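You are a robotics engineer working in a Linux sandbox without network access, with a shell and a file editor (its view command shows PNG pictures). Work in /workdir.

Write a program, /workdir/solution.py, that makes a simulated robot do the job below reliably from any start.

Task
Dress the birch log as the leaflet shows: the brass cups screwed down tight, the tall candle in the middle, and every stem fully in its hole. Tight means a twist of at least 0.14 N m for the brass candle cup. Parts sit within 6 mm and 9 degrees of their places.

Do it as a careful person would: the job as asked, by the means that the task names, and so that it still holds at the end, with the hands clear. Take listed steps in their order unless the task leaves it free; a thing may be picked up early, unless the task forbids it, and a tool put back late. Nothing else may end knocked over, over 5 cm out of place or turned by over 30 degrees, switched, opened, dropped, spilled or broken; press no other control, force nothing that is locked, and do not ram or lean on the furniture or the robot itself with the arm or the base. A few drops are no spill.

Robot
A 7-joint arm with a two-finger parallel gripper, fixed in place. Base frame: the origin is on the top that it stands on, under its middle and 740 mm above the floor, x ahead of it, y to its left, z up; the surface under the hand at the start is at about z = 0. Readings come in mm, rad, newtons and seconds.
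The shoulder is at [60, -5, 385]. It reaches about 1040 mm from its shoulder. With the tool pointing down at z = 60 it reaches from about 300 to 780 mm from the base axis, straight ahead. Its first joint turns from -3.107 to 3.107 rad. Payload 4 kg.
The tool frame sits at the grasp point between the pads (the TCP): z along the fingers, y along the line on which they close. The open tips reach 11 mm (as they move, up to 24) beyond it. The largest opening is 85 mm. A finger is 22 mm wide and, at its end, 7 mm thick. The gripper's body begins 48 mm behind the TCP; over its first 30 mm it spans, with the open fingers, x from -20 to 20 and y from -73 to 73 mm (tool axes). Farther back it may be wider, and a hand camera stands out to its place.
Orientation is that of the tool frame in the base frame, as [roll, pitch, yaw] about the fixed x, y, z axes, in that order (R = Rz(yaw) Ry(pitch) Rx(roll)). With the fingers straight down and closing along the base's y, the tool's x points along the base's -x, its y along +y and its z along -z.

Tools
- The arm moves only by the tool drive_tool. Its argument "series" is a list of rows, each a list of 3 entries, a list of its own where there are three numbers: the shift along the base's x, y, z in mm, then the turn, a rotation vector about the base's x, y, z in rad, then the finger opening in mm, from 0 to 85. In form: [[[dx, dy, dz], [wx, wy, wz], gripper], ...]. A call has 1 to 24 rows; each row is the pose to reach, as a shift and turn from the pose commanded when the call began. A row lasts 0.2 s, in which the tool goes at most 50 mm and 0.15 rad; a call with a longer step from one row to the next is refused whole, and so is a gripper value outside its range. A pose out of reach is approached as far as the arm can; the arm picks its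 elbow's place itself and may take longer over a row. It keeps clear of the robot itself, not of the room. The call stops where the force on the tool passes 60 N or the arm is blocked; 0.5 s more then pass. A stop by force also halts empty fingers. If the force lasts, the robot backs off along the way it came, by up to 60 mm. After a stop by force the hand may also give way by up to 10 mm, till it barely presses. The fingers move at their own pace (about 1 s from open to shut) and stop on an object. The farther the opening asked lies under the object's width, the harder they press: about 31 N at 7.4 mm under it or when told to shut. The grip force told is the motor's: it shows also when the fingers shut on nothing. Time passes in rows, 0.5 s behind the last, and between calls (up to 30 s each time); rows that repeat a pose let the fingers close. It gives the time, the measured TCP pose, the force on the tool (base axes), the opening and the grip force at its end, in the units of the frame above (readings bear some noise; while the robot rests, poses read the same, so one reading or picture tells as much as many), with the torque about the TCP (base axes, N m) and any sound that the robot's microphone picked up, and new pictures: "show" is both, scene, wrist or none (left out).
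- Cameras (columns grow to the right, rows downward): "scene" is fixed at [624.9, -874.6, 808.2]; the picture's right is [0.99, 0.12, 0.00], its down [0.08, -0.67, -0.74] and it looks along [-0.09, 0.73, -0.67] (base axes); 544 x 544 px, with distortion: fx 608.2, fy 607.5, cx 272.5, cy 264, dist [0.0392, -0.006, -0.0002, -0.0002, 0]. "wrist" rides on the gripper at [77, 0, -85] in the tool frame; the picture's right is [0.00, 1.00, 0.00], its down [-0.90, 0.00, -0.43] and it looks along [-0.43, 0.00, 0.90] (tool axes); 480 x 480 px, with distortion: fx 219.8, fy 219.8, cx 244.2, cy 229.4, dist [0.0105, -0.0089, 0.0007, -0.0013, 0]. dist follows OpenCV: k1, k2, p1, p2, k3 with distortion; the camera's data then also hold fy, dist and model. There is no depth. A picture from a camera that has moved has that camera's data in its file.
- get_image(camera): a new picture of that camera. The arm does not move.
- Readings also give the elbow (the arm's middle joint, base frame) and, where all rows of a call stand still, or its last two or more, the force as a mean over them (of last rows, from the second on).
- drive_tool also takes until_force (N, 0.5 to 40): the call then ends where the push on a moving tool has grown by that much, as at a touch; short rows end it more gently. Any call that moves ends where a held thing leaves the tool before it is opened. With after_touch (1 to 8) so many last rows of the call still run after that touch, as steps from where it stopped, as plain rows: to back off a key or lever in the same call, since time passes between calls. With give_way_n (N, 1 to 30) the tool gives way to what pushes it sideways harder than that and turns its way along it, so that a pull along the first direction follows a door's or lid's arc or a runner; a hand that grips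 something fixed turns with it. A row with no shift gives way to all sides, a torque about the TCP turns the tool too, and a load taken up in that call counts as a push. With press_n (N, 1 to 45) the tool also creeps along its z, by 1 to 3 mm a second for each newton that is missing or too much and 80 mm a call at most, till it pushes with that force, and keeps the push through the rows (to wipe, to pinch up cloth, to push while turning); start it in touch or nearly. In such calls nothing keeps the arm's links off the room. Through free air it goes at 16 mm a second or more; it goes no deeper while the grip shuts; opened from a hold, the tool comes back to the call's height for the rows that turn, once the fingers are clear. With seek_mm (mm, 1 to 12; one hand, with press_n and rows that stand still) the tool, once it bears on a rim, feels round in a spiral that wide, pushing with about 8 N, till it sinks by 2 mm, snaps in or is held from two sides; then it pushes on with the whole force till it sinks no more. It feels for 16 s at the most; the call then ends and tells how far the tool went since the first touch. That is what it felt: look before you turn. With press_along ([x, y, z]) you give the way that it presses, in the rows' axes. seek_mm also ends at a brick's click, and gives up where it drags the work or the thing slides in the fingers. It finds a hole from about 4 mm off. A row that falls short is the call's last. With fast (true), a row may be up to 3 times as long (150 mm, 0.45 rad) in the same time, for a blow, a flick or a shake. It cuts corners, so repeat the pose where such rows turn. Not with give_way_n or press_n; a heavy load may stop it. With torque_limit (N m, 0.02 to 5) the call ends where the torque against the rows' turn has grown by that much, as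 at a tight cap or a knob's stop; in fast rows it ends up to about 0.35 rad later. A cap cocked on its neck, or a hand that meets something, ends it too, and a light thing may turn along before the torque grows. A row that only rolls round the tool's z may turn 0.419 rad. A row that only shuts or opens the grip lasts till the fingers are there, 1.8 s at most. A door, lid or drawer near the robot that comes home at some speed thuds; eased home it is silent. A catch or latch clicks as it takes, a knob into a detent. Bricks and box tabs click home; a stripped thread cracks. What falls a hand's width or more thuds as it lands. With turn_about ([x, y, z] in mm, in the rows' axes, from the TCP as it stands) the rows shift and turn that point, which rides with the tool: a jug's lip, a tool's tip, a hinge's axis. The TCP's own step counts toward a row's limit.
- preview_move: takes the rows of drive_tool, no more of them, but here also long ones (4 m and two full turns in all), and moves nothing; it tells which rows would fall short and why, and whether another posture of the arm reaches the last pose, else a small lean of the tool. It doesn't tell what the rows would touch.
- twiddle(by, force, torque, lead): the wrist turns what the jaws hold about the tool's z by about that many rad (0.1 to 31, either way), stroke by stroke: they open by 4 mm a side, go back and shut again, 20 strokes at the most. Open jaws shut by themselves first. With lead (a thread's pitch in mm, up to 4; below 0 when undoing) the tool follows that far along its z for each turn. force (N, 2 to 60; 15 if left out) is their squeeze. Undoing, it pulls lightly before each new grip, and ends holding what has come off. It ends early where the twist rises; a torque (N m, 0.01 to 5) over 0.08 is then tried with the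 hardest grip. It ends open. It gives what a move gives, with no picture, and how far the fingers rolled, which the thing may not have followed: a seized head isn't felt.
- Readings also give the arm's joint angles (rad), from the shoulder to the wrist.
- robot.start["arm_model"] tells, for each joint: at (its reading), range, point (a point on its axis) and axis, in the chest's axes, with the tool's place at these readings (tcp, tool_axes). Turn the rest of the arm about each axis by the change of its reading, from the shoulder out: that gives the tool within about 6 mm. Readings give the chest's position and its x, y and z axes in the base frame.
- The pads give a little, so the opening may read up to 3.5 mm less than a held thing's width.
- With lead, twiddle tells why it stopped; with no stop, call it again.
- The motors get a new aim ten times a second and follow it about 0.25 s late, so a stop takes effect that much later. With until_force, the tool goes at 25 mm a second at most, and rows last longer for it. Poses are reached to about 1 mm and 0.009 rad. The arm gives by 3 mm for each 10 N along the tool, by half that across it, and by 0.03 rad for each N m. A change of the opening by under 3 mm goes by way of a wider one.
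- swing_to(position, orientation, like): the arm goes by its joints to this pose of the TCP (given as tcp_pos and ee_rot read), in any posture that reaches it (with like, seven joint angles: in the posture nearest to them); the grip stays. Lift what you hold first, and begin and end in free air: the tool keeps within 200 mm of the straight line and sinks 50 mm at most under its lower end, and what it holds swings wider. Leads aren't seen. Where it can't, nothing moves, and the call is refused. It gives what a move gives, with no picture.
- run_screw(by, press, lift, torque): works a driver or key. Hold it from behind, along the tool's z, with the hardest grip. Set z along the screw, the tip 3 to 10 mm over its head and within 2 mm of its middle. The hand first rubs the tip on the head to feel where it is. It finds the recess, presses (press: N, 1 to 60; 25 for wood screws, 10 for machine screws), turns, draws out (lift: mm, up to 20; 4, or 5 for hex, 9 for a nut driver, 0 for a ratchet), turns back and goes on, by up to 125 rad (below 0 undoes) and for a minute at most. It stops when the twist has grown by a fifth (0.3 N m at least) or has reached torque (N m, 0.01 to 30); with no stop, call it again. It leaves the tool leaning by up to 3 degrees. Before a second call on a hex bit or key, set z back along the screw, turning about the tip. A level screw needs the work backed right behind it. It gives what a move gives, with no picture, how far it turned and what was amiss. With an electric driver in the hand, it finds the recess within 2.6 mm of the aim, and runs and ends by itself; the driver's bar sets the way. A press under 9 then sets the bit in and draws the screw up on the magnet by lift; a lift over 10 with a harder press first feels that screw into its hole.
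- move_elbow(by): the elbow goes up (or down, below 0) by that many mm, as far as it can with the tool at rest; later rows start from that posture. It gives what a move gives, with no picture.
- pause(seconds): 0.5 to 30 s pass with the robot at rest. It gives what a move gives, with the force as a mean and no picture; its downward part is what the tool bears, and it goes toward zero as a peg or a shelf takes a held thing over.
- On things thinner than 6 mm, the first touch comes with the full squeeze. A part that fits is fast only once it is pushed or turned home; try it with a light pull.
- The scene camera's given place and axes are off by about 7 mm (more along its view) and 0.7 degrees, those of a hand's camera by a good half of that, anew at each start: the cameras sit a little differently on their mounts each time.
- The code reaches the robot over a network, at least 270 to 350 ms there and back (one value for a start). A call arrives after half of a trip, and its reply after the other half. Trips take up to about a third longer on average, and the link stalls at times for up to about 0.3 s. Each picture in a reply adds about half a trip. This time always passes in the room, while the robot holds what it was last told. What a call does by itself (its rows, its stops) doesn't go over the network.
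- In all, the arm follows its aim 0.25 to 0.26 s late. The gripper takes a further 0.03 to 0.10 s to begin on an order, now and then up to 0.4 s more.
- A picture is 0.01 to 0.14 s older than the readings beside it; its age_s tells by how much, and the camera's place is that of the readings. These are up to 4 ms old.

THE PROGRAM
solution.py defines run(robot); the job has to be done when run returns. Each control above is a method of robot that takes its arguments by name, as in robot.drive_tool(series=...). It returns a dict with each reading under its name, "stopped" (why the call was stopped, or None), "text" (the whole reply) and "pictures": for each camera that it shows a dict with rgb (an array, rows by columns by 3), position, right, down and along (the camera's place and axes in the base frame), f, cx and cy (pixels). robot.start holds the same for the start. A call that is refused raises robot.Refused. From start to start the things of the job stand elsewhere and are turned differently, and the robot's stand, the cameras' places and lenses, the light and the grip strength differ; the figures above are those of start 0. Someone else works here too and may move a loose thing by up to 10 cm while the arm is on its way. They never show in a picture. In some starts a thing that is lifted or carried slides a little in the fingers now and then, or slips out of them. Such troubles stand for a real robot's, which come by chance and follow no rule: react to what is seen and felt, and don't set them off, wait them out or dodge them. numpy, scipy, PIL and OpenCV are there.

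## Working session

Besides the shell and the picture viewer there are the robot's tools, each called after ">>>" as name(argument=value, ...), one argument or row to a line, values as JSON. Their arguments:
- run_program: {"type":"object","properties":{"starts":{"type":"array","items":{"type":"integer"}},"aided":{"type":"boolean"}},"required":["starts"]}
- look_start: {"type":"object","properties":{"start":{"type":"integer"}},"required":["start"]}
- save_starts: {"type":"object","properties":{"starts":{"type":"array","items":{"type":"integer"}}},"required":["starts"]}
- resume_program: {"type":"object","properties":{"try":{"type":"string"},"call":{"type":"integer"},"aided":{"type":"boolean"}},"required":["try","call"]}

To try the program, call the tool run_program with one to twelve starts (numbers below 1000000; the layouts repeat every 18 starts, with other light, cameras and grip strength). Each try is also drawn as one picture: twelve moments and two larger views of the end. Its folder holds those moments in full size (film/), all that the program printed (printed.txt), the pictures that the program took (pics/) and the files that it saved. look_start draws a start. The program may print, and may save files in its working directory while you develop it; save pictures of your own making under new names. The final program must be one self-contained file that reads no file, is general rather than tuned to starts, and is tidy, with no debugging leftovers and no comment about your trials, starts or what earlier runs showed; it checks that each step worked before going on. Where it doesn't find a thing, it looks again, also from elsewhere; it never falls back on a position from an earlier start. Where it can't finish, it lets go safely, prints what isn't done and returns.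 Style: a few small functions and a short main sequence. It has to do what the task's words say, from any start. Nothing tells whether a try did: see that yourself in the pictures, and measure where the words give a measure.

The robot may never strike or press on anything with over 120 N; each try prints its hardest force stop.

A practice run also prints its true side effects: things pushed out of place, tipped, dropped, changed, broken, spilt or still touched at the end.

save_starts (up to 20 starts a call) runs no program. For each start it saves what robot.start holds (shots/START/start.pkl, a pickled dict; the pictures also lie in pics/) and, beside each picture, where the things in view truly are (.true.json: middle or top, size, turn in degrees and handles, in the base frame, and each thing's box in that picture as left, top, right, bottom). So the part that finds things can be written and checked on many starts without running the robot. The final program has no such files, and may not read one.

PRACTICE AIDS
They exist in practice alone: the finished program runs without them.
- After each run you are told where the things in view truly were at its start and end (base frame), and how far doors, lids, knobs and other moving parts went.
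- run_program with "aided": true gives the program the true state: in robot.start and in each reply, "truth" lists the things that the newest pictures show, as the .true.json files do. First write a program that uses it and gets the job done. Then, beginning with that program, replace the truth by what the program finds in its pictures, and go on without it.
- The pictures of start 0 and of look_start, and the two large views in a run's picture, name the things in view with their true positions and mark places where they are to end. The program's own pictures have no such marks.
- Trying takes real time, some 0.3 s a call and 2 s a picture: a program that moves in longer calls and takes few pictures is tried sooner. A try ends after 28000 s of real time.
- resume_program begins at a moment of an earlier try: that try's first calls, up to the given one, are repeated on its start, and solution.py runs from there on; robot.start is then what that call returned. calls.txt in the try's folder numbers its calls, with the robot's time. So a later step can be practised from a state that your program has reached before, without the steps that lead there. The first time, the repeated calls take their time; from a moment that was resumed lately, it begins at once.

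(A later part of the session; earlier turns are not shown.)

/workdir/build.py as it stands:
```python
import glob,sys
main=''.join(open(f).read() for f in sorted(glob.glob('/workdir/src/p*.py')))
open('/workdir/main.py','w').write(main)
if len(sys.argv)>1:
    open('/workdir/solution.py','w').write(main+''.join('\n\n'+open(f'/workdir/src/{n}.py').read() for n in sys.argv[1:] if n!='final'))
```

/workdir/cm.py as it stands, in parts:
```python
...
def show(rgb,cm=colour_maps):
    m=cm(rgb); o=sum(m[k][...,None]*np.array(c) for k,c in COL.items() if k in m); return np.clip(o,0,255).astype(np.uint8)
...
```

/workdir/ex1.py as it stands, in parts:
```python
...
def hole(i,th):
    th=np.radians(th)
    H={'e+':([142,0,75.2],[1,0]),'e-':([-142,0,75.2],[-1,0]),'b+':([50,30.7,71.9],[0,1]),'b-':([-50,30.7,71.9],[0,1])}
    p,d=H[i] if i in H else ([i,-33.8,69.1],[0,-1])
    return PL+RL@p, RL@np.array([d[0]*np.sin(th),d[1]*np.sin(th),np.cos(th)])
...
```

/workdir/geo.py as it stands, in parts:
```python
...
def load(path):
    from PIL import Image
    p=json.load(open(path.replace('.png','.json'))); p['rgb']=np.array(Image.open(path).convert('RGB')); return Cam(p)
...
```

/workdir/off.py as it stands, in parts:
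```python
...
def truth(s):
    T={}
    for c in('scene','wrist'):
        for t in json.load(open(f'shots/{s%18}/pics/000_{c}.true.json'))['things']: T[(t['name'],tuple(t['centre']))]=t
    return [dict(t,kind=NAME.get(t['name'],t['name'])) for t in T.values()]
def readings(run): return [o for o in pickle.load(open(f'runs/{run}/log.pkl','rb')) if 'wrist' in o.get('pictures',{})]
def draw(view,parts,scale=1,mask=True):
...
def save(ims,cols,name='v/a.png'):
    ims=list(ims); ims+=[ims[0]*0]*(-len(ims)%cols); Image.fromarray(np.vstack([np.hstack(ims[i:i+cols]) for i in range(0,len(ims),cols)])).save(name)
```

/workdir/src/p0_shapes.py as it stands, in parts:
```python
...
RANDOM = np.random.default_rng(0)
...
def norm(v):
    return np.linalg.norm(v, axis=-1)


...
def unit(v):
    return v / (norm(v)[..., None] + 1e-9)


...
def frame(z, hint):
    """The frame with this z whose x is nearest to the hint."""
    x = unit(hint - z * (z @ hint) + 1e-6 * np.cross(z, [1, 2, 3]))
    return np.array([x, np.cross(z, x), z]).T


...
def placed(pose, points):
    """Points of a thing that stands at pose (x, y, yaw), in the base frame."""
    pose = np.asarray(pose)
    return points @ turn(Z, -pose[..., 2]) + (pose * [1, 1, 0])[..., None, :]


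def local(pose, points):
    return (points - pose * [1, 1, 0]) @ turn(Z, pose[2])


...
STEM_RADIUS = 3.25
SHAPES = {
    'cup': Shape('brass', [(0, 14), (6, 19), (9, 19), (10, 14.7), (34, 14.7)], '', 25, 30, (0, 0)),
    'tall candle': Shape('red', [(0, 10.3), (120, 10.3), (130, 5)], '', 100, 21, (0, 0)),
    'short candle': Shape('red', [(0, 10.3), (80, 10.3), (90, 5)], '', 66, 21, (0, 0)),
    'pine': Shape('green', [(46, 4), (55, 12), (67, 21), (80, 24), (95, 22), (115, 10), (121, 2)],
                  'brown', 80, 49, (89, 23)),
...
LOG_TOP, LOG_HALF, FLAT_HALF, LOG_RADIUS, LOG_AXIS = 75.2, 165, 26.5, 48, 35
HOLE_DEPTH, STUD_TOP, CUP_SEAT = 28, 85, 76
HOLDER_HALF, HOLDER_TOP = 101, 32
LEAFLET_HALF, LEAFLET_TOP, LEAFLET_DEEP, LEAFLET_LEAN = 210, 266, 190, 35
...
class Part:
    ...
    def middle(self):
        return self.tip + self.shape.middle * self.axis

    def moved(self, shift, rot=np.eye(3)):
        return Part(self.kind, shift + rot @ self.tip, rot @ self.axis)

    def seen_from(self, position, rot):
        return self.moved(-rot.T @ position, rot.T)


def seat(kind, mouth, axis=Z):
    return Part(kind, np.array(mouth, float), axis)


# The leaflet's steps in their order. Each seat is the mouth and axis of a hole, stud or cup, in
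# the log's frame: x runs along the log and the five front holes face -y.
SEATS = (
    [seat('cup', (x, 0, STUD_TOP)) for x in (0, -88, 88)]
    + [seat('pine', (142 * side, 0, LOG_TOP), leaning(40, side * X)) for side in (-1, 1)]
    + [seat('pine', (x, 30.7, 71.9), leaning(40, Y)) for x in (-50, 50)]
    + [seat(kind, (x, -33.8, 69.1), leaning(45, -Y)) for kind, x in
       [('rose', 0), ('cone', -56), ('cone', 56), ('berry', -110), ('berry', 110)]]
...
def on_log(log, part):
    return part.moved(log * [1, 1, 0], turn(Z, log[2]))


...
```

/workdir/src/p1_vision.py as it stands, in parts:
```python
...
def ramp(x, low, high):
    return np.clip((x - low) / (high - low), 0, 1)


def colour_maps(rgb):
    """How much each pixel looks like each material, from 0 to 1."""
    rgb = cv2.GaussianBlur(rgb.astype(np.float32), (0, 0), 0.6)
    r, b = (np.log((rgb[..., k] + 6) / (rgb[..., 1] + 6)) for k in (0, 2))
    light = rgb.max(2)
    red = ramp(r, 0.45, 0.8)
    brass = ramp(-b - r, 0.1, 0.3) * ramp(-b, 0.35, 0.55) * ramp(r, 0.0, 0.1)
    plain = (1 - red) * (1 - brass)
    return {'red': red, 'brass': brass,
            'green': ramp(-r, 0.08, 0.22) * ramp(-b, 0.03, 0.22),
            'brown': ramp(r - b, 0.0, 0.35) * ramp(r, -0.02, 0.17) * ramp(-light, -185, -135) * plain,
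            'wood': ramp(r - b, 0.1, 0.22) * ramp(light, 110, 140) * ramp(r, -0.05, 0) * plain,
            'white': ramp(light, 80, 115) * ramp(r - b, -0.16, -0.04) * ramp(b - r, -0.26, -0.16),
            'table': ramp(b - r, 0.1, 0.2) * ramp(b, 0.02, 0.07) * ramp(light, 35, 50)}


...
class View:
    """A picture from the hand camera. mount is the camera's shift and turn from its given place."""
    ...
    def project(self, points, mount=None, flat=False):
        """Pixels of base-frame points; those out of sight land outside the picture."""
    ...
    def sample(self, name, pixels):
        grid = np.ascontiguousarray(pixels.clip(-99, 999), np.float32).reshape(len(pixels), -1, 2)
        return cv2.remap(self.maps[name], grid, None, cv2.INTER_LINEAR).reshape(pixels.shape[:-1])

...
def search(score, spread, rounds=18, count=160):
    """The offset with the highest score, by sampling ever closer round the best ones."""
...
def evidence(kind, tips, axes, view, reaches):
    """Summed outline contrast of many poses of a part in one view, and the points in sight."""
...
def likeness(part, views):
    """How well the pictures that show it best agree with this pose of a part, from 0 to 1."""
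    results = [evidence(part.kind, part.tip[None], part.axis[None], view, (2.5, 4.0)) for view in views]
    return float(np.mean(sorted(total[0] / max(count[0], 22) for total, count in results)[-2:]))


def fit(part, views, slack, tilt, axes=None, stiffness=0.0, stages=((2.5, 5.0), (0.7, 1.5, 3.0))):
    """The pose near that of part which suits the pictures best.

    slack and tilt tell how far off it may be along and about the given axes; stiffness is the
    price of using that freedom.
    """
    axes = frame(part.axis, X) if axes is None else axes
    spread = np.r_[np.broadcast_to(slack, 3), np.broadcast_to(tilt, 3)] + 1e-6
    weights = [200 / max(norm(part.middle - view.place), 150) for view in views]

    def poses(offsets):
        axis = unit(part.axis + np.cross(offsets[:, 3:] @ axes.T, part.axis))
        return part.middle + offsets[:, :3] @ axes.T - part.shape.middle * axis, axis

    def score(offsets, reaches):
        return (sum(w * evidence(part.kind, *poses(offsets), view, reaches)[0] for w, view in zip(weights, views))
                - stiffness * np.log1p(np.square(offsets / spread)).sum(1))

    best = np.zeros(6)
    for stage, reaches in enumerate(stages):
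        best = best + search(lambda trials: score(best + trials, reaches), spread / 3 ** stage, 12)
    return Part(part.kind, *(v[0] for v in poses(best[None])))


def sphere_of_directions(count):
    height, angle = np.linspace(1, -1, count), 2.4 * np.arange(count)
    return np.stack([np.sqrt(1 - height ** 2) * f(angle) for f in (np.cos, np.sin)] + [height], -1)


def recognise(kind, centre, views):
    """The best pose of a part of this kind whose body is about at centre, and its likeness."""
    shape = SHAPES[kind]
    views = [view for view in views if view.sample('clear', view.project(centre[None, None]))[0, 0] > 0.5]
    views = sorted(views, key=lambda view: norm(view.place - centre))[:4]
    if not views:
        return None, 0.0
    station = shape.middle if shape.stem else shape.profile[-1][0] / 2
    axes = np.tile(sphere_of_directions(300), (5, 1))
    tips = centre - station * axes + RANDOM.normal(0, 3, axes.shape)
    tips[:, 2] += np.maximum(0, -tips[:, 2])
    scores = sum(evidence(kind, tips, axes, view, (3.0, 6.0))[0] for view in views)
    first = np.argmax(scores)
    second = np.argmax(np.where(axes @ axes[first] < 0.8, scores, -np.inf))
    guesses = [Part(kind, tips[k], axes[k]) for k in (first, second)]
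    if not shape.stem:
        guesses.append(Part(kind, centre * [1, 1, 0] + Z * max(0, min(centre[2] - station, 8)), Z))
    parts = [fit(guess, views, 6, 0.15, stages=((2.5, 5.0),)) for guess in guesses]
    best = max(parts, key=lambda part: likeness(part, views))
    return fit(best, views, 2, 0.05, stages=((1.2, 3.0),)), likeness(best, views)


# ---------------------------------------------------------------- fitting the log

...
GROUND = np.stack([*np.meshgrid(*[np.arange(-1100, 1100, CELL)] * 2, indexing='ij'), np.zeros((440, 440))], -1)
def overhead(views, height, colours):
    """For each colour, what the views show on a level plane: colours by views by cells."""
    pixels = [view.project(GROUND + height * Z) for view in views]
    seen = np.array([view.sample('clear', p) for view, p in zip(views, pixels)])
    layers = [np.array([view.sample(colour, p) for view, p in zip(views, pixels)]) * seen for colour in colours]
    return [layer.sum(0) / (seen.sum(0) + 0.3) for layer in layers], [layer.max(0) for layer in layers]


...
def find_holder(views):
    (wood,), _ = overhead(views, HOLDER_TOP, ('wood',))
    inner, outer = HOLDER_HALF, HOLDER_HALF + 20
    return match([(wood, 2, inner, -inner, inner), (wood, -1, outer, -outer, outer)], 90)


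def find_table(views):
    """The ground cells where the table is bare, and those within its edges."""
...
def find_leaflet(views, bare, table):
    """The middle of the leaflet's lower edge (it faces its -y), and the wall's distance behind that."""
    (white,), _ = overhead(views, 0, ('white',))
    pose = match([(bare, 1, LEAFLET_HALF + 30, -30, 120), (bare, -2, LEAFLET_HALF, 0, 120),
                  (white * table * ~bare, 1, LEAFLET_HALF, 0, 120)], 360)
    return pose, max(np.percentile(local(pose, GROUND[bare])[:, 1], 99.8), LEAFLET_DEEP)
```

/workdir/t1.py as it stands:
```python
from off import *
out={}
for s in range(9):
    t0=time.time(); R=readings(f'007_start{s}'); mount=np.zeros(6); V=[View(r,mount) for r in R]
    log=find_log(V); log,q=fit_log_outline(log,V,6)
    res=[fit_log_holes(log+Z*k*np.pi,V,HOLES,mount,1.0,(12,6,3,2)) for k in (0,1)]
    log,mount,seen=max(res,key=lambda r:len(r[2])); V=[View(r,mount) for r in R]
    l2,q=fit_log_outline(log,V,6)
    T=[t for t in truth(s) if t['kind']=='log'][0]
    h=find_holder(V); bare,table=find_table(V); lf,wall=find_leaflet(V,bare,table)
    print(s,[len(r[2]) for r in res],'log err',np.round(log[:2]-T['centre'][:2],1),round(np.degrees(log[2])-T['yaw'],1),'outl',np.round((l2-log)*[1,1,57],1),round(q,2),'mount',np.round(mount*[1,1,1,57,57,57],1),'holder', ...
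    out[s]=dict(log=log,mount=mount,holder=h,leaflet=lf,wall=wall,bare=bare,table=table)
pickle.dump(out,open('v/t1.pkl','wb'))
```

View /workdir/v/a.png

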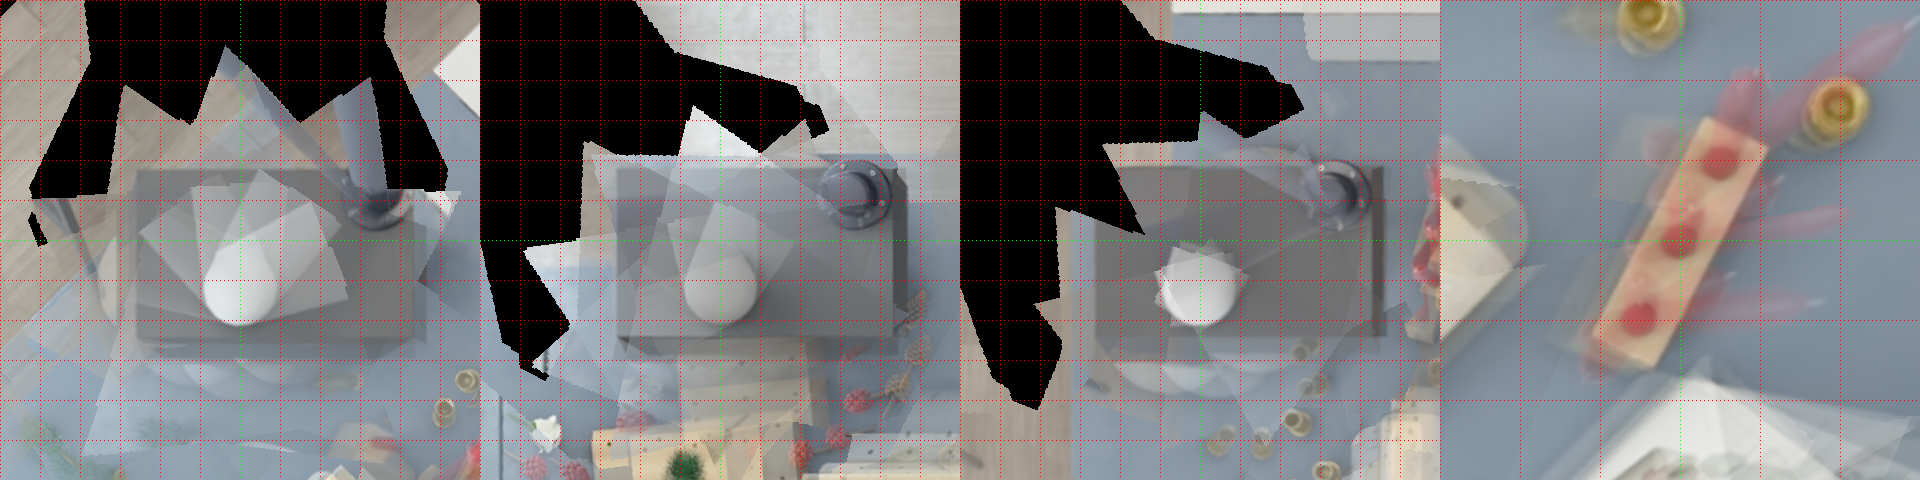

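```bash
cd /workdir
python3 - <<'E'
f='/workdir/src/p1_vision.py'; s=open(f).read()
a=s.index("def recognise"); b=s.index("# ---------------------------------------------------------------- fitting the log")
s=s[:a]+'''def refit(part, views, slack, stages=((2.5, 5.0), (0.7, 1.5, 3.0))):
    """Fit a part at rest. A cup or candle that is nearly upright stands on its support."""
    if part.shape.stem or part.axis[2] < 0.93:
        return fit(part, views, slack, slack / 40, stages=stages)
    foot = RACK_FLOOR if part.kind != 'cup' else HOLDER_TOP * (part.tip[2] > HOLDER_TOP - 8)
    standing = Part(part.kind, np.r_[part.middle[:2], foot], Z)
    return fit(standing, views, (slack, slack, 0), 0, np.eye(3), stages=stages)


def recognise(kind, centre, views):
    """The likeness and the best pose of a part of this kind whose body is about at centre."""
    shape = SHAPES[kind]
    station = shape.middle if shape.stem else shape.profile[-1][0] / 2
    axes = np.tile(sphere_of_directions(250), (4, 1))
    tips = centre - station * axes + RANDOM.normal(0, 3, axes.shape)
    scores = sum(evidence(kind, tips, axes, view, (3.0, 6.0))[0] for view in views) + np.minimum(tips[:, 2], 0)
    first = np.argmax(scores)
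    second = np.argmax(np.where(axes @ axes[first] < 0.8, scores, -np.inf))
    guesses = [Part(kind, tips[k], axes[k]) for k in (first, second)]
    if not shape.stem:
        guesses[1] = Part(kind, centre - station * Z, Z)
    parts = [refit(guess, views, 6, ((2.0, 4.5),)) for guess in guesses]
    return max(((likeness(part, views) + 0.08 * (part.axis[2] > 0.9999), part) for part in parts),
               key=lambda result: result[0])


'''+s[b:]
s=s.replace("99.8), LEAFLET_DEEP)","99), LEAFLET_DEEP)")
s+='''

def colour_peaks(views, room):
    """For each colour of the parts, the places where the views agree on a blob of it, best first."""
    colours = sorted({shape.colour for shape in SHAPES.values()})
    heights = np.array([12, 24, 38, 54, 70, 86])
    levels = [overhead(views, height, colours)[0] for height in heights]
    peaks = {}
    for k, colour in enumerate(colours):
        stack = np.array([level[k] for level in levels])
        blobs = ndimage.gaussian_filter(stack, (0, 1.5, 1.5)) - 0.8 * ndimage.gaussian_filter(stack, (0, 6, 6))
        tops = (blobs == ndimage.maximum_filter(blobs, (7, 7, 7))) & (blobs > 0.08) & room.table
        level, i, j = np.nonzero(tops)
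        centres = (GROUND[i, j] + np.outer(heights[level], Z))[np.argsort(-blobs[tops])]
        peaks[colour] = centres[(room.fixed_distance(centres) > 2) & (room.dressing_distance(centres) > 8)]
    return peaks


def find_parts(views, room, wanted):
    """The loose parts of the wanted kinds (a list with one entry for each), as far as they show."""
    guesses = []
    for colour, centres in colour_peaks(views, room).items():
        kinds = [kind for kind in wanted if SHAPES[kind].colour == colour]
        for centre in centres[:len(kinds) + 4]:
            near = [view for view in views if view.sample('clear', view.project(centre[None, None]))[0, 0] > 0.5]
            near = sorted(near, key=lambda view: norm(view.place - centre))[:4]
            guesses += [(*recognise(kind, centre, near), near) for kind in sorted(set(kinds)) if near]
    parts, wanted = [], list(wanted)
    for score, part, near in sorted(guesses, key=lambda guess: -guess[0]):
        if score > 0.25 and part.kind in wanted and all(other.distance(part.middle) > 6 for other in parts):
            wanted.remove(part.kind)
            parts.append(refit(part, near, 2, ((1.2, 3.0),)))
            parts[-1].score = score
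    return parts
'''
open(f,'w').write(s)
f='/workdir/src/p0_shapes.py'; s=open(f).read()
s=s.replace("HOLDER_HALF, HOLDER_TOP = 101, 32","HOLDER_HALF, HOLDER_TOP, RACK_FLOOR = 101, 32, 8")
s=s.replace('''        return self.moved(-rot.T @ position, rot.T)
''','''        return self.moved(-rot.T @ position, rot.T)

    def distance(self, points):
        """Distance of points from the part's surface, below zero inside it."""
        station = (points - self.tip) @ self.axis
        radius = np.sqrt(np.maximum(np.square(points - self.tip).sum(-1) - station ** 2, 0))
        normals = np.array([f(np.linspace(0, np.pi, 13)) for f in (np.cos, np.sin)])
        body = (np.stack([station, radius], -1) @ normals - (self.shape.profile @ normals).max(0)).max(-1)
        beyond = station - station.clip(0, self.shape.middle)
        return np.minimum(body, np.hypot(radius, beyond) - STEM_RADIUS)
''')
s+='''

# ---------------------------------------------------------------- the room

def box_distance(points, low, high):
    outside = np.maximum(np.array(low) - points, points - np.array(high))
    return norm(np.maximum(outside, 0)) + np.minimum(outside.max(-1), 0)


def post_distance(points, x, y, radius, top):
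    return np.maximum(norm(points[..., :2] - (x, y)) - radius, points[..., 2] - top)


def log_distance(points):
    """Distance from the log, for points in its own frame."""
    x, y, z = np.moveaxis(points, -1, 0)
    return np.maximum.reduce([np.hypot(y, z - LOG_AXIS) - LOG_RADIUS, z - LOG_TOP, abs(x) - LOG_HALF])


class Room:
    """What stands where. Poses are (x, y, yaw)."""

    def __init__(self):
        self.log = self.holder = self.rack = self.leaflet = self.wall = self.bare = self.table = None
        self.loose = []     # parts that lie about
        self.done = {}      # seat -> the part in it, in the log's frame

    def fixed_distance(self, points):
        """Distance of points from the table, the robot's stand and the big things."""
        distances = [points[..., 2], box_distance(points, (-90, -130, 55), (120, 215, 100)),
                     post_distance(points, 0, 0, 105, 100), post_distance(points, 60, 0, 55, 440),
                     post_distance(points, -58, 168, 45, 2000)]
        if self.leaflet is None:
            return np.minimum.reduce(distances)
        x, y, z = np.moveaxis(local(self.leaflet, points), -1, 0)
        face = z * np.sin(np.radians(LEAFLET_LEAN)) - y * np.cos(np.radians(LEAFLET_LEAN))
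        half = HOLDER_HALF
        distances += [self.wall - y, np.maximum.reduce([abs(x) - LEAFLET_HALF, face, z - LEAFLET_TOP]),
                      log_distance(local(self.log, points)),
                      box_distance(local(self.holder, points), (-half, -half, 0), (half, half, HOLDER_TOP))]
        if self.rack is not None:
            distances.append(box_distance(local(self.rack, points), (-78, -23, 0), (78, 23, 28)))
        return np.minimum.reduce(distances)

    def dressing_distance(self, points, but=None):
        """Distance of points from the parts on the log."""
        parts = [on_log(self.log, part) for seat, part in self.done.items() if seat is not but]
        return np.minimum.reduce([part.distance(points) for part in parts] + [np.full(points.shape[:-1], 999)])

    def distance(self, points, but=None):
        """Distance of points from everything, but for one loose part or the part in one seat."""
        return np.minimum.reduce([self.fixed_distance(points), self.dressing_distance(points, but)]
                                 + [part.distance(points) for part in self.loose if part is not but])
'''
open(f,'w').write(s)
E
python3 build.py; cat > t4.py <<'E'
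from off import *
import sys
D=pickle.load(open('v/t1.pkl','rb'))
def compare(parts,s):
    o=[]
    for t in truth(s):
        if t['kind']=='log': continue
        c=[p for p in parts if p.kind==t['kind']]; L=t['size'][2]
        if not c: o.append('MISS '+t['kind']); continue
        p=min(c,key=lambda p:norm(p.tip+p.axis*L/2-t['centre'])); e=norm(p.tip+p.axis*L/2-t['centre']); dt=np.degrees(np.arccos(p.axis[2]))-t['tilt']
        dy=(np.degrees(np.arctan2(p.axis[1],p.axis[0]))-t['yaw']+270)%360-180 if t['tilt']>20 and t['kind']!='rose' else 0
        bad=e>4 or abs(dt)>7 or abs(dy)>7
        o.append(('!!' if bad else '')+t['kind'][:4]+' %.2f'%getattr(p,'score',0)+(' e%.0f t%.0f y%.0f at %s'%(e,dt,dy,t['centre']) if bad else ''))
    return '; '.join(o)
if __name__=='__main__':
  for s in map(int,sys.argv[1:]):
    t0=time.time(); d=D[s]; V=[View(r,d['mount']) for r in readings(f'007_start{s}')]
    room=Room(); room.__dict__.update(d); parts=find_parts(V,room,[x.kind for x in SEATS])
    print(s,round(time.time()-t0),compare(parts,s),flush=True); pickle.dump(parts,open(f'v/parts{s}.pkl','wb'))
E
export OMP_NUM_THREADS=1 OPENBLAS_NUM_THREADS=1; (python3 t4.py 0 1 2 3 4 > v/o1 & python3 t4.py 5 6 7 8 > v/o2; wait); cat v/o1 v/o2
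```

```text
0 24 shor 0.76; !!tall 0.95 e113 t170 y0 at [262.0, 303.0, 73.0]; !!shor 0.76 e54 t0 y0 at [360.0, 252.0, 53.0]; !!cone 0.81 e4 t5 y1 at [389.0, -121.0, 22.0]; berr 0.67; cone 0.86; !!rose 0.79 e5 t6 y0 at [785.0, -402.0, 15.0]; !!pine 0.70 e6 t6 y-1 at [523.0, -332.0, 24.0]; berr 0.87; pine 0.89; !!pine 0.58 e5 t8 y-2 at [265.0, -197.0, 24.0]; !!pine 0.45 e9 t9 y7 at [788.0, -148.0, 24.0]; cup 0.67; cup 0.70; cup 1.01
1 21 shor 0.68; tall 0.70; !!shor 0.74 e14 t179 y0 at [45.0, 293.0, 53.0]; !!cone 0.72 e6 t5 y-1 at [640.0, 80.0, 22.0]; berr 0.95; !!cone 0.72 e219 t5 y64 at [846.0, 155.0, 22.0]; !!rose 0.83 e5 t8 y0 at [715.0, 461.0, 15.0]; !!pine 0.79 e8 t8 y-3 at [425.0, 68.0, 24.0]; berr 0.71; pine 0.69; !!pine 0.59 e5 t6 y2 at [573.0, 444.0, 24.0]; pine 0.66; cup 0.65; cup 0.97; cup 1.02
2 22 !!shor 0.78 e12 t174 y0 at [222.0, 316.0, 53.0]; !!tall 0.78 e110 t176 y0 at [192.0, 362.0, 73.0]; !!shor 0.78 e57 t174 y0 at [252.0, 270.0, 53.0]; !!cone 0.66 e4 t5 y2 at [305.0, -36.0, 22.0]; !!berr 0.69 e34 t105 y0 at [548.0, -237.0, 51.0]; !!cone 0.86 e3 t6 y-175 at [424.0, -170.0, 22.0]; !!rose 0.54 e41 t118 y0 at [551.0, -127.0, 51.0]; !!pine 0.75 e6 t13 y6 at [361.0, -128.0, 24.0]; !!berr 0.73 e13 t-24 y-17 at [762.0, -283.0, 13.0]; !!pine 0.84 e6 t6 y-2 at [628.0, -21.0, 24.0]; !!pine 0.76 e6 t7 y3 at [779.0, 17.0, 24.0]; !!pine 0.77 e6 t7 y-3 at [466.0, -371.0, 24.0]; !!cup 0.70 e5 t158 y0 at [150.0, 190.0, 17.0]; cup 1.06; MISS sprig holder
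3 19 !!shor 0.81 e10 t168 y0 at [409.0, 520.0, 53.0]; !!tall 0.70 e10 t179 y0 at [415.0, 574.0, 73.0]; shor 0.76; cone 0.69; !!berr 0.61 e21 t53 y-36 at [207.0, 131.0, 13.0]; !!cone 0.85 e5 t5 y-4 at [507.0, -163.0, 22.0]; !!rose 0.77 e23 t16 y0 at [195.0, -242.0, 39.0]; !!pine 0.42 e23 t20 y0 at [287.0, -44.0, 70.0]; berr 0.50; !!pine 0.82 e4 t4 y1 at [416.0, 276.0, 24.0]; !!pine 0.83 e4 t11 y-1 at [456.0, -29.0, 24.0]; !!pine 0.65 e12 t18 y-3 at [365.0, -234.0, 24.0]; cup 0.95; cup 0.85; cup 0.66
4 22 !!shor 0.80 e14 t178 y0 at [389.0, 643.0, 53.0]; !!tall 0.58 e113 t164 y0 at [403.0, 696.0, 73.0]; !!shor 0.80 e56 t178 y0 at [376.0, 589.0, 53.0]; !!cone 0.61 e6 t13 y2 at [171.0, 245.0, 22.0]; berr 0.82; !!cone 0.58 e7 t34 y-3 at [418.0, 177.0, 22.0]; !!rose 0.50 e11 t25 y0 at [216.0, -50.0, 42.0]; !!pine 0.59 e5 t1 y2 at [177.0, 117.0, 30.0]; berr 0.79; !!pine 0.37 e3 t19 y-10 at [277.0, -130.0, 24.0]; !!pine 0.56 e6 t7 y-4 at [540.0, -65.0, 24.0]; !!pine 0.66 e8 t9 y0 at [399.0, -93.0, 24.0]; !!cup 0.80 e14 t153 y0 at [434.0, 484.0, 17.0]; !!cup 0.64 e10 t23 y0 at [472.0, 671.0, 17.0]; !!cup 0.80 e4 t0 y0 at [291.0, 592.0, 17.0]
5 24 shor 0.66; tall 0.65; !!shor 0.86 e15 t180 y0 at [265.0, 265.0, 53.0]; !!cone 0.90 e354 t4 y-98 at [698.0, -352.0, 22.0]; berr 0.63; !!cone 0.90 e6 t4 y1 at [621.0, -10.0, 22.0]; !!rose 0.50 e39 t105 y0 at [551.0, -127.0, 51.0]; !!pine 0.50 e8 t8 y0 at [604.0, -181.0, 70.0]; !!berr 0.50 e21 t51 y-50 at [856.0, -93.0, 13.0]; !!pine 0.75 e6 t7 y-1 at [515.0, 80.0, 24.0]; pine 0.67; !!pine 0.52 e16 t21 y-8 at [400.0, -300.0, 24.0]; cup 0.93; cup 0.96; cup 1.01
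6 22 !!shor 0.71 e13 t168 y0 at [-15.0, 287.0, 53.0]; !!tall 0.71 e14 t179 y0 at [-68.0, 303.0, 73.0]; shor 0.66; cone 0.85; berr 0.84; !!cone 0.67 e5 t5 y5 at [717.0, -2.0, 22.0]; rose 0.79; !!pine 0.71 e12 t49 y-20 at [619.0, 127.0, 30.0]; !!berr 0.71 e11 t-18 y-10 at [595.0, 499.0, 14.0]; !!pine 0.84 e6 t5 y-0 at [467.0, 372.0, 23.0]; !!pine 0.42 e47 t50 y173 at [852.0, 174.0, 24.0]; !!pine 0.51 e9 t-12 y-7 at [711.0, 451.0, 24.0]; !!cup 0.53 e7 t153 y0 at [198.0, 74.0, 17.0]; !!cup 0.85 e8 t158 y0 at [121.0, 294.0, 17.0]; !!cup 0.68 e17 t153 y0 at [277.0, 120.0, 17.0]
7 20 !!shor 0.74 e13 t178 y0 at [-5.0, 297.0, 53.0]; !!tall 0.68 e12 t179 y0 at [-54.0, 272.0, 73.0]; shor 0.71; cone 0.77; !!berr 0.69 e26 t51 y-56 at [836.0, 81.0, 14.0]; cone 0.83; !!rose 0.77 e8 t13 y0 at [744.0, -43.0, 15.0]; pine 0.62; berr 0.78; !!pine 0.75 e5 t6 y1 at [500.0, -36.0, 24.0]; !!pine 0.86 e211 t94 y0 at [577.0, 171.0, 70.0]; !!pine 0.86 e7 t7 y-6 at [449.0, 329.0, 24.0]; !!cup 0.81 e12 t165 y0 at [391.0, 96.0, 17.0]; cup 1.01; cup 0.89
8 23 shor 0.76; !!tall 0.83 e114 t174 y0 at [-60.0, 393.0, 73.0]; !!shor 0.91 e12 t174 y0 at [50.0, 402.0, 53.0]; !!cone 0.74 e5 t8 y-4 at [576.0, 52.0, 22.0]; !!berr 0.64 e3 t8 y4 at [810.0, 245.0, 13.0]; cone 0.80; !!rose 0.79 e6 t7 y0 at [727.0, 517.0, 15.0]; !!pine 0.68 e5 t5 y2 at [414.0, 137.0, 24.0]; berr 0.75; pine 0.75; !!pine 0.78 e7 t18 y-0 at [351.0, 425.0, 23.0]; !!pine 0.73 e7 t4 y1 at [548.0, 178.0, 31.0]; cup 1.02; cup 0.89; !!cup 0.73 e12 t155 y0 at [289.0, 145.0, 17.0]
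```

```bash
cd /workdir; python3 - <<'E'
f='/workdir/src/p1_vision.py'; s=open(f).read()
a=s.index("def fit(part"); b=s.index("# ---------------------------------------------------------------- fitting the log")
s=s[:a]+'''COARSE, FINE = (2.5, 5.0), (0.7, 1.5, 3.0)


def fit(part, views, slack, tilt, axes, cost, stages):
    """The pose near that of part which suits the pictures best.

    slack and tilt tell how far off it may be along and about the axes; cost(tips, axes, offsets)
    is the price of unlikely poses.
    """
    spread = np.r_[np.broadcast_to(slack, 3), np.broadcast_to(tilt, 3)] + 1e-6
    weights = [200 / max(norm(part.middle - view.place), 150) for view in views]

    def poses(offsets):
        axis = unit(part.axis + np.cross(offsets[:, 3:] @ axes.T, part.axis))
        return part.middle + offsets[:, :3] @ axes.T - part.shape.middle * axis, axis

    def score(offsets, reaches):
        tips, axis = poses(offsets)
        return (sum(w * evidence(part.kind, tips, axis, view, reaches)[0] for w, view in zip(weights, views))
                - cost(tips, axis, offsets / spread))

    best = np.zeros(6)
    for stage, reaches in enumerate(stages):
        best = best + search(lambda trials: score(best + trials, reaches), spread / 3 ** stage, 12)
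    return Part(part.kind, *(v[0] for v in poses(best[None])))


def unrest(kind, tips, axes, room):
    """How far parts in these poses would float above, or sink into, what they lie on."""
    stations, radii = np.array(SHAPES[kind].profile).T
    points = tips[:, None] + stations[:, None] * axes[:, None]
    rims = points - radii[:, None] * unit(Z - axes[:, 2:] * axes)[:, None]
    gap = np.minimum(room.fixed_distance(rims), room.fixed_distance(points) - 0.5 * radii).min(1)
    return np.minimum(abs(gap), 15) + np.maximum(-gap, 0) + np.maximum(-room.fixed_distance(tips), 0)


def fit_resting(part, views, room, slack, stages=(COARSE, FINE)):
    """Fit a loose part: it lies on something, or stands upright on its foot or in its hole."""
    if part.axis[2] < 0.93:
        return fit(part, views, slack, slack / 40, np.eye(3),
                   lambda tips, axes, _: 0.7 * unrest(part.kind, tips, axes, room), stages)
    foot = SOCKET_FLOOR if part.kind != 'cup' else HOLDER_TOP * (room.fixed_distance(part.middle * [1, 1, 0] + 20 * Z) < -11)
    standing = Part(part.kind, np.r_[part.middle[:2], foot], Z)
    return fit(standing, views, (slack, slack, 0), 0.03 * bool(part.shape.stem), np.eye(3),
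               lambda tips, axes, offsets: np.square(offsets[:, 3:]).sum(1), stages)


def recognise(kind, centre, views, room):
    """The likeness and the best pose of a part of this kind whose body is about at centre."""
    shape = SHAPES[kind]
    station = shape.middle if shape.stem else shape.profile[-1][0] / 2
    axes = unit(RANDOM.normal(0, 1, (1500, 3)) * [1, 1, 0.3 if shape.stem else 0.03])
    tips = centre - station * axes + RANDOM.normal(0, 1, axes.shape) * [3, 3, 8]
    scores = sum(evidence(kind, tips, axes, view, (3.0, 6.0))[0] for view in views) - unrest(kind, tips, axes, room)
    first = np.argmax(scores)
    second = np.argmax(np.where(axes @ axes[first] < 0.8, scores, -np.inf))
    guesses = [(0, Part(kind, tips[k], axes[k])) for k in (first, second)[:1 + bool(shape.stem)]]
    if not shape.stem or room.fixed_distance(centre * [1, 1, 0] + 20 * Z) < 0:
        guesses.append((0.1, Part(kind, centre - station * Z, Z)))
    if kind == 'cup':
        guesses.append((-0.1, Part(kind, centre * [1, 1, 0] + 34 * Z, -Z)))
    parts = [(bonus, fit_resting(guess, views, room, 6, ((2.0, 4.5),))) for bonus, guess in guesses]
    return max(((bonus + likeness(part, views) - 0.02 * (bonus <= 0) * unrest(kind, part.tip[None], part.axis[None], room)[0], part)
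                for bonus, part in parts), key=lambda result: result[0])


'''+s[b:]
s=s.replace("recognise(kind, centre, near)","recognise(kind, centre, near, room)").replace("refit(part, near, 2, ((1.2, 3.0),))","fit_resting(part, near, room, 2, ((1.2, 3.0),))")
open(f,'w').write(s)
f='/workdir/src/p0_shapes.py'; s=open(f).read().replace("RACK_FLOOR","SOCKET_FLOOR"); open(f,'w').write(s)
E
python3 build.py; export OMP_NUM_THREADS=1 OPENBLAS_NUM_THREADS=1; (python3 t4.py 0 1 2 3 4 > v/o1 & python3 t4.py 5 6 7 8 > v/o2; wait); cat v/o1 v/o2 | tr ';' '\n' | grep -E '!!|MISS|^[0-9]' | tr '\n' ';' | sed 's/;\([0-9]\) /\n\1 /g'
```

```text
0 28 shor 0.78; !!pine 0.87 e172 t11 y132 at [788.0, -148.0, 24.0]; !!cup 0.66 e4 t0 y0 at [168.0, 257.0, 17.0]
1 26 shor 0.70; !!cone 0.66 e220 t-0 y63 at [846.0, 155.0, 22.0]
2 30 shor 0.76; !!cone 0.83 e4 t5 y-176 at [424.0, -170.0, 22.0]; MISS sprig holder
3 26 shor 0.74; !!tall 0.82 e112 t163 y0 at [415.0, 574.0, 73.0]; !!shor 0.74 e54 t0 y0 at [403.0, 465.0, 53.0]; !!cone 0.77 e5 t-3 y-7 at [507.0, -163.0, 22.0]; !!rose 0.65 e4 t9 y0 at [195.0, -242.0, 39.0]; !!pine 0.79 e176 t83 y0 at [287.0, -44.0, 70.0]; !!berr 0.49 e11 t17 y-21 at [234.0, -258.0, 13.0]
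4 28 shor 0.68; !!cone 0.54 e4 t7 y-1 at [171.0, 245.0, 22.0]; !!cone 0.54 e24 t-26 y-147 at [418.0, 177.0, 22.0]; !!rose 0.44 e33 t1 y0 at [216.0, -50.0, 42.0]; !!pine 0.57 e129 t-3 y-10 at [277.0, -130.0, 24.0]; !!cup 0.82 e4 t0 y0 at [291.0, 592.0, 17.0]
5 28 !!shor 0.77 e6 t169 y0 at [219.0, 295.0, 53.0]; !!cone 0.80 e353 t0 y-99 at [698.0, -352.0, 22.0]; !!pine 0.55 e6 t0 y0 at [604.0, -181.0, 70.0]; !!berr 0.46 e3 t6 y-10 at [856.0, -93.0, 13.0]; !!pine 0.55 e240 t-88 y51 at [400.0, -300.0, 24.0]
6 28 shor 0.71; !!pine 0.63 e5 t-2 y-0 at [619.0, 127.0, 30.0]; !!pine 0.78 e8 t19 y-6 at [467.0, 372.0, 23.0]; !!pine 0.63 e235 t9 y2 at [852.0, 174.0, 24.0]; !!pine 0.51 e6 t-12 y-7 at [711.0, 451.0, 24.0]; !!cup 0.54 e5 t0 y0 at [198.0, 74.0, 17.0]
7 27 shor 0.68; !!cone 0.74 e5 t6 y4 at [841.0, 428.0, 22.0]; !!berr 0.65 e31 t59 y-77 at [836.0, 81.0, 14.0]; !!pine 0.70 e12 t32 y-7 at [500.0, -36.0, 24.0]; !!pine 0.80 e210 t86 y0 at [577.0, 171.0, 70.0]; !!pine 0.80 e2 t-1 y-7 at [449.0, 329.0, 24.0]
8 30 shor 0.77; !!cone 0.70 e4 t-3 y-1 at [576.0, 52.0, 22.0]; !!pine 0.71 e2 t9 y2 at [548.0, 178.0, 31.0];
```

```bash
cd /workdir; cat > t5.py <<'E'
from off import *
import sys
D=pickle.load(open('v/t1.pkl','rb')); ims=[]
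for a in sys.argv[1:]:
    s,k,x,y=a.split(','); s=int(s); c=np.array([float(x),float(y),30]); parts=pickle.load(open(f'v/parts{s}.pkl','rb'))
    if k!='-':
        T=[t for t in truth(s) if t['kind']==k]; p=max([p for p in parts if p.kind==k],key=lambda p:min(norm(p.middle-t['centre']) for t in T)); c=p.middle
    V=[View(r,D[s]['mount']) for r in readings(f'007_start{s}')]
    V=sorted([v for v in V if v.sample('clear',v.project(c[None,None]))[0,0]>.5],key=lambda v:norm(v.place-c))[:2]; print(a,np.round(c),len(V))
    for v in (V+V)[:2]:
        im=np.pad(draw(v,parts,2),((120,120),(120,120),(0,0))); u,w=(v.project(c)*2).astype(int); ims.append(im[w:w+240,u:u+240])
save(ims,8)
E
rm v/a.png; python3 t5.py 0,pine,0,0 0,-,788,-148 1,cone,0,0 1,-,846,155 3,pine,0,0 3,-,287,-44 4,pine,0,0 4,-,277,-130 5,cone,0,0 5,-,698,-352 7,-,836,81 7,-,500,-36
```

```text
0,pine,0,0 [606.  94.  88.] 2
0,-,788,-148 [ 788. -148.   30.] 2
1,cone,0,0 [207. 500.  48.] 2
1,-,846,155 [846. 155.  30.] 2
3,pine,0,0 [488. 196.  88.] 2
3,-,287,-44 [287. -44.  30.] 2
4,pine,0,0 [499. 271.  88.] 2
4,-,277,-130 [ 277. -130.   30.] 2
5,cone,0,0 [223. 319.  19.] 2
5,-,698,-352 [ 698. -352.   30.] 2
7,-,836,81 [836.  81.  30.] 2
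7,-,500,-36 [500. -36.  30.] 2
```

View /workdir/v/a.png

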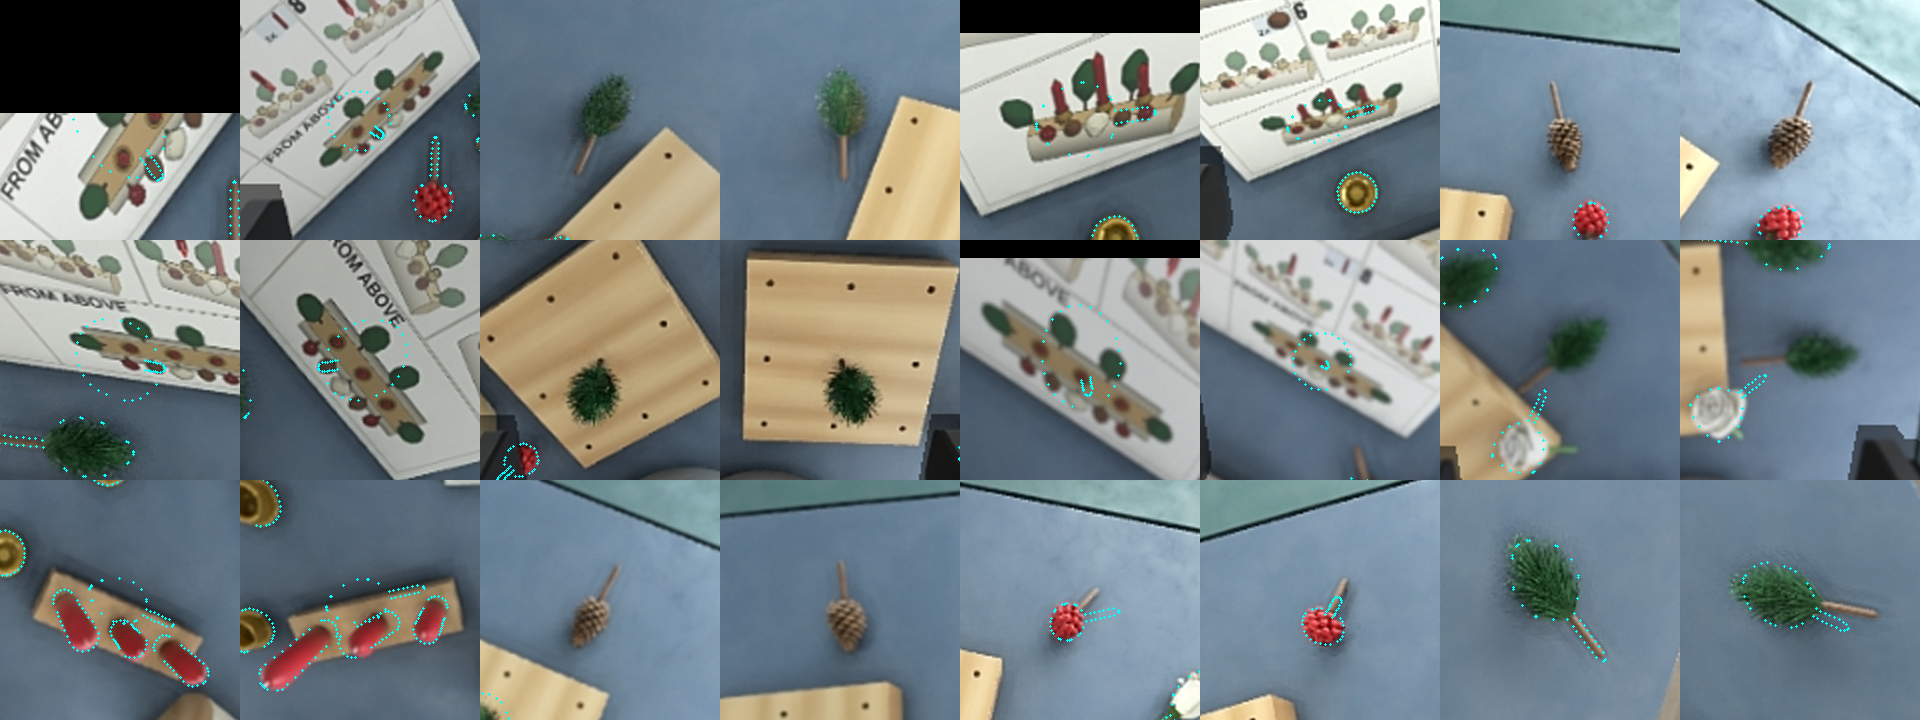

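```bash
cd /workdir; python3 - <<'E'
f='/workdir/src/p1_vision.py'; s=open(f).read()
s=s.replace("'brown': ramp(r - b, 0.0, 0.35) * ramp(r, -0.02, 0.17)","'brown': ramp(r - b, -0.1, 0.3) * ramp(r, -0.05, 0.14)")
a=s.index("def unrest"); b=s.index("# ---------------------------------------------------------------- fitting the log")
s=s[:a]+'''def unrest(kind, tips, axes, room):
    """How far lying parts in these poses would float above, or sink into, what they lie on."""
    stations, radii = np.array(SHAPES[kind].profile).T
    points = tips[:, None] + stations[:, None] * axes[:, None]
    rims = points - radii[:, None] * unit(Z - axes[:, 2:] * axes)[:, None]
    gap = np.minimum(room.fixed_distance(rims), room.fixed_distance(points) - 0.5 * radii).min(1)
    propped = 100 * abs(axes[:, 2]) if 'candle' in kind else 0
    return np.minimum(abs(gap), 15) + np.maximum(-gap, 0) + np.maximum(-room.fixed_distance(tips), 0) + propped


def fit_resting(part, views, room, slack, stages=(COARSE, FINE)):
    """Fit a loose part: it lies on something, or stands upright on its foot or in its hole."""
    if part.axis[2] < 0.93:
        return fit(part, views, slack, slack / 40, np.eye(3),
                   lambda tips, axes, _: 0.7 * unrest(part.kind, tips, axes, room), stages)
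    foot = HOLDER_TOP * room.over_holder(part.middle) if part.kind == 'cup' else SOCKET_FLOOR
    standing = Part(part.kind, np.r_[part.middle[:2], foot], Z)
    return fit(standing, views, (slack, slack, 0), 0.03 * bool(part.shape.stem), np.eye(3),
               lambda tips, axes, offsets: np.square(offsets[:, 3:]).sum(1), stages)


def recognise(kind, centre, views, room):
    """The likeness and the best pose of a part of this kind whose body is about at centre."""
    shape, results = SHAPES[kind], []
    station = shape.middle if shape.stem else shape.profile[-1][0] / 2

    def consider(guess, bonus):
        part = fit_resting(guess, views, room, 5, ((2.0, 4.5),))
        odd = unrest(kind, part.tip[None], part.axis[None], room)[0] if guess.axis[2] < 0.93 else 0
        results.append((likeness(part, views) + bonus - 0.015 * odd, part))
        return part.tip + station * part.axis

    if not shape.stem or room.over_holder(centre):
        consider(Part(kind, centre - station * Z, Z), 0.1)
    if kind == 'cup':
        consider(Part(kind, centre * [1, 1, 0] + 34 * Z, -Z), -0.1)
    for jitter in (2, 0.5)[:1 + bool(shape.stem)]:
        axes = unit(RANDOM.normal(0, 1, (1500, 3)) * [1, 1, 0.3 if shape.stem else 0.03])
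        tips = centre - station * axes + RANDOM.normal(0, jitter, axes.shape) * [1, 1, 3]
        scores = sum(evidence(kind, tips, axes, view, (3.0, 6.0))[0] for view in views)
        best = np.argmax(scores - 0.5 * unrest(kind, tips, axes, room) - 99 * (axes[:, 2] > 0.9))
        centre = consider(Part(kind, tips[best], axes[best]), 0)
    return max(results, key=lambda result: result[0])


'''+s[b:]
a=s.index("def colour_peaks")
s=s[:a]+'''def colour_peaks(views, room, colour):
    """The places in free space where the views agree on a blob of this colour, the clearest first."""
    heights = np.array([12, 24, 38, 54, 70, 86])
    stack = np.array([overhead(views, height, [colour])[0][0] for height in heights])
    blobs = ndimage.gaussian_filter(stack, (0, 1.5, 1.5)) - 0.8 * ndimage.gaussian_filter(stack, (0, 6, 6))
    level, i, j = np.nonzero((blobs > 0.06) & room.table)
    centres = (GROUND[i, j] + np.outer(heights[level], Z))[np.argsort(-blobs[level, i, j])]
    centres = centres[(room.fixed_distance(centres) > 9) & (room.dressing_distance(centres) > 10)]
    peaks = []
    while len(centres) and len(peaks) < 12:
        peaks.append(centres[0])
        centres = centres[norm((centres - centres[0]) * [1, 1, 0.4]) > 30]
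    return peaks


def find_parts(views, room, colour, wanted):
    """The loose parts of one colour, as far as they show. wanted has a kind for each of them."""
    guesses, parts, wanted = [], [], list(wanted)
    for centre in colour_peaks(views, room, colour)[:len(wanted) + 4]:
        near = [view for view in views if view.sample('clear', view.project(centre[None, None]))[0, 0] > 0.5]
        near = sorted(near, key=lambda view: norm(view.place - centre))[:4]
        guesses += [(*recognise(kind, centre, near, room), near) for kind in sorted(set(wanted)) if near]
    for score, part, near in sorted(guesses, key=lambda guess: -guess[0]):
        if score > 0.25 and part.kind in wanted and all(other.distance(part.middle) > 6 for other in parts):
            wanted.remove(part.kind)
            parts.append(fit_resting(part, near, room, 2, ((1.2, 3.0),)))
            parts[-1].score = score
    return parts


def read_table(views, room, wanted):
    """Enter the big things and the loose parts into room."""
    room.bare, room.table = find_table(views)
    room.leaflet, room.wall = find_leaflet(views, room.bare, room.table)
    room.holder, room.loose = find_holder(views), []
    for colour in ('red', 'brass', 'green', 'brown', 'white'):
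        kinds = [kind for kind in wanted if SHAPES[kind].colour == colour]
        room.loose += find_parts(views, room, colour, kinds) if kinds else []
        row = np.array([part.tip[:2] for part in room.loose if 'candle' in part.kind and part.axis[2] > 0.9])
        if len(row) == 3:
            along = np.linalg.svd(row - row.mean(0))[2][0]
            room.rack = np.r_[row.mean(0), np.arctan2(along[1], along[0])]
'''
open(f,'w').write(s)
f='/workdir/src/p0_shapes.py'; s=open(f).read()
s=s.replace('''    def dressing_distance''','''    def over_holder(self, point):
        return abs(local(self.holder, point)[:2]).max() < HOLDER_HALF

    def dressing_distance''')
open(f,'w').write(s)
s=open('t4.py').read().replace("parts=find_parts(V,room,[x.kind for x in SEATS])","read_table(V,room,[x.kind for x in SEATS]); parts=room.loose").replace("if t['kind']=='log'","if t['kind'] not in SHAPES").replace("e>4 or abs(dt)>7 or abs(dy)>7","e>6 or abs(dt)>9 or abs(dy)>9").replace("return '; '.join(o)","return 'min %.2f '%min(p.score for p in parts)+'; '.join(x for x in o if x[0] in '!M')"); open('t4.py','w').write(s)
E
python3 build.py; export OMP_NUM_THREADS=1 OPENBLAS_NUM_THREADS=1; (python3 t4.py 0 1 2 3 4 > v/o1 & python3 t4.py 5 6 7 8 > v/o2; wait); cat v/o1 v/o2
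python3 - <<'E'
from off import *
D=pickle.load(open('v/t1.pkl','rb'))
for s in (0,3,6):
    V=[View(r,D[s]['mount']) for r in readings(f'007_start{s}')]; best=[]
    for lean in range(20,46,2):
      for y0 in range(-15,16,5):
        x,l=np.meshgrid(np.arange(-190,190,3.),np.arange(20,300,3.)); P=placed(D[s]['leaflet'],np.stack([x,y0+l*np.sin(np.radians(lean)),l*np.cos(np.radians(lean))],-1).reshape(-1,3)).reshape(*x.shape,3)
        A=[];M=[]
        for v in V: p=v.project(P); A.append(v.sample('white',p)); M.append(v.sample('clear',p))
        A=np.array(A);M=np.array(M); m=(A*M).sum(0)/(M.sum(0)+1e-6); best.append((((A-m)**2*M).sum()/M.sum(),lean,y0))
    print(s,sorted(best)[:3])
E
```

```text
0 36 min 0.49 
1 35 min 0.48 
2 39 min 0.52 !!cone 0.90 e3 t3 y-176 at [424.0, -170.0, 22.0]; !!cup 0.67 e8 t116 y0 at [150.0, 190.0, 17.0]
3 31 min 0.37 !!rose 0.60 e15 t-29 y0 at [195.0, -242.0, 39.0]; !!pine 0.37 e9 t-1 y0 at [287.0, -44.0, 70.0]; !!cup 0.75 e6 t29 y0 at [181.0, 658.0, 17.0]
4 35 min 0.43 
5 36 min 0.52 !!cone 0.87 e353 t1 y-99 at [698.0, -352.0, 22.0]; !!pine 0.56 e6 t-0 y0 at [604.0, -181.0, 70.0]
6 31 min 0.47 
7 36 min 0.35 !!berr 0.73 e26 t50 y-55 at [836.0, 81.0, 14.0]; !!pine 0.35 e39 t39 y0 at [577.0, 171.0, 70.0]
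8 36 min 0.71 !!pine 0.73 e3 t10 y3 at [548.0, 178.0, 31.0]
0 [(np.float32(0.0044422303), 30, -5), (np.float32(0.009876105), 32, -10), (np.float32(0.01057044), 28, -5)]
3 [(np.float32(0.013323972), 28, -5), (np.float32(0.01340447), 32, -10), (np.float32(0.013716298), 30, -5)]
6 [(np.float32(0.0062763277), 30, -5), (np.float32(0.009176146), 32, -10), (np.float32(0.0108825825), 28, -5)]
```

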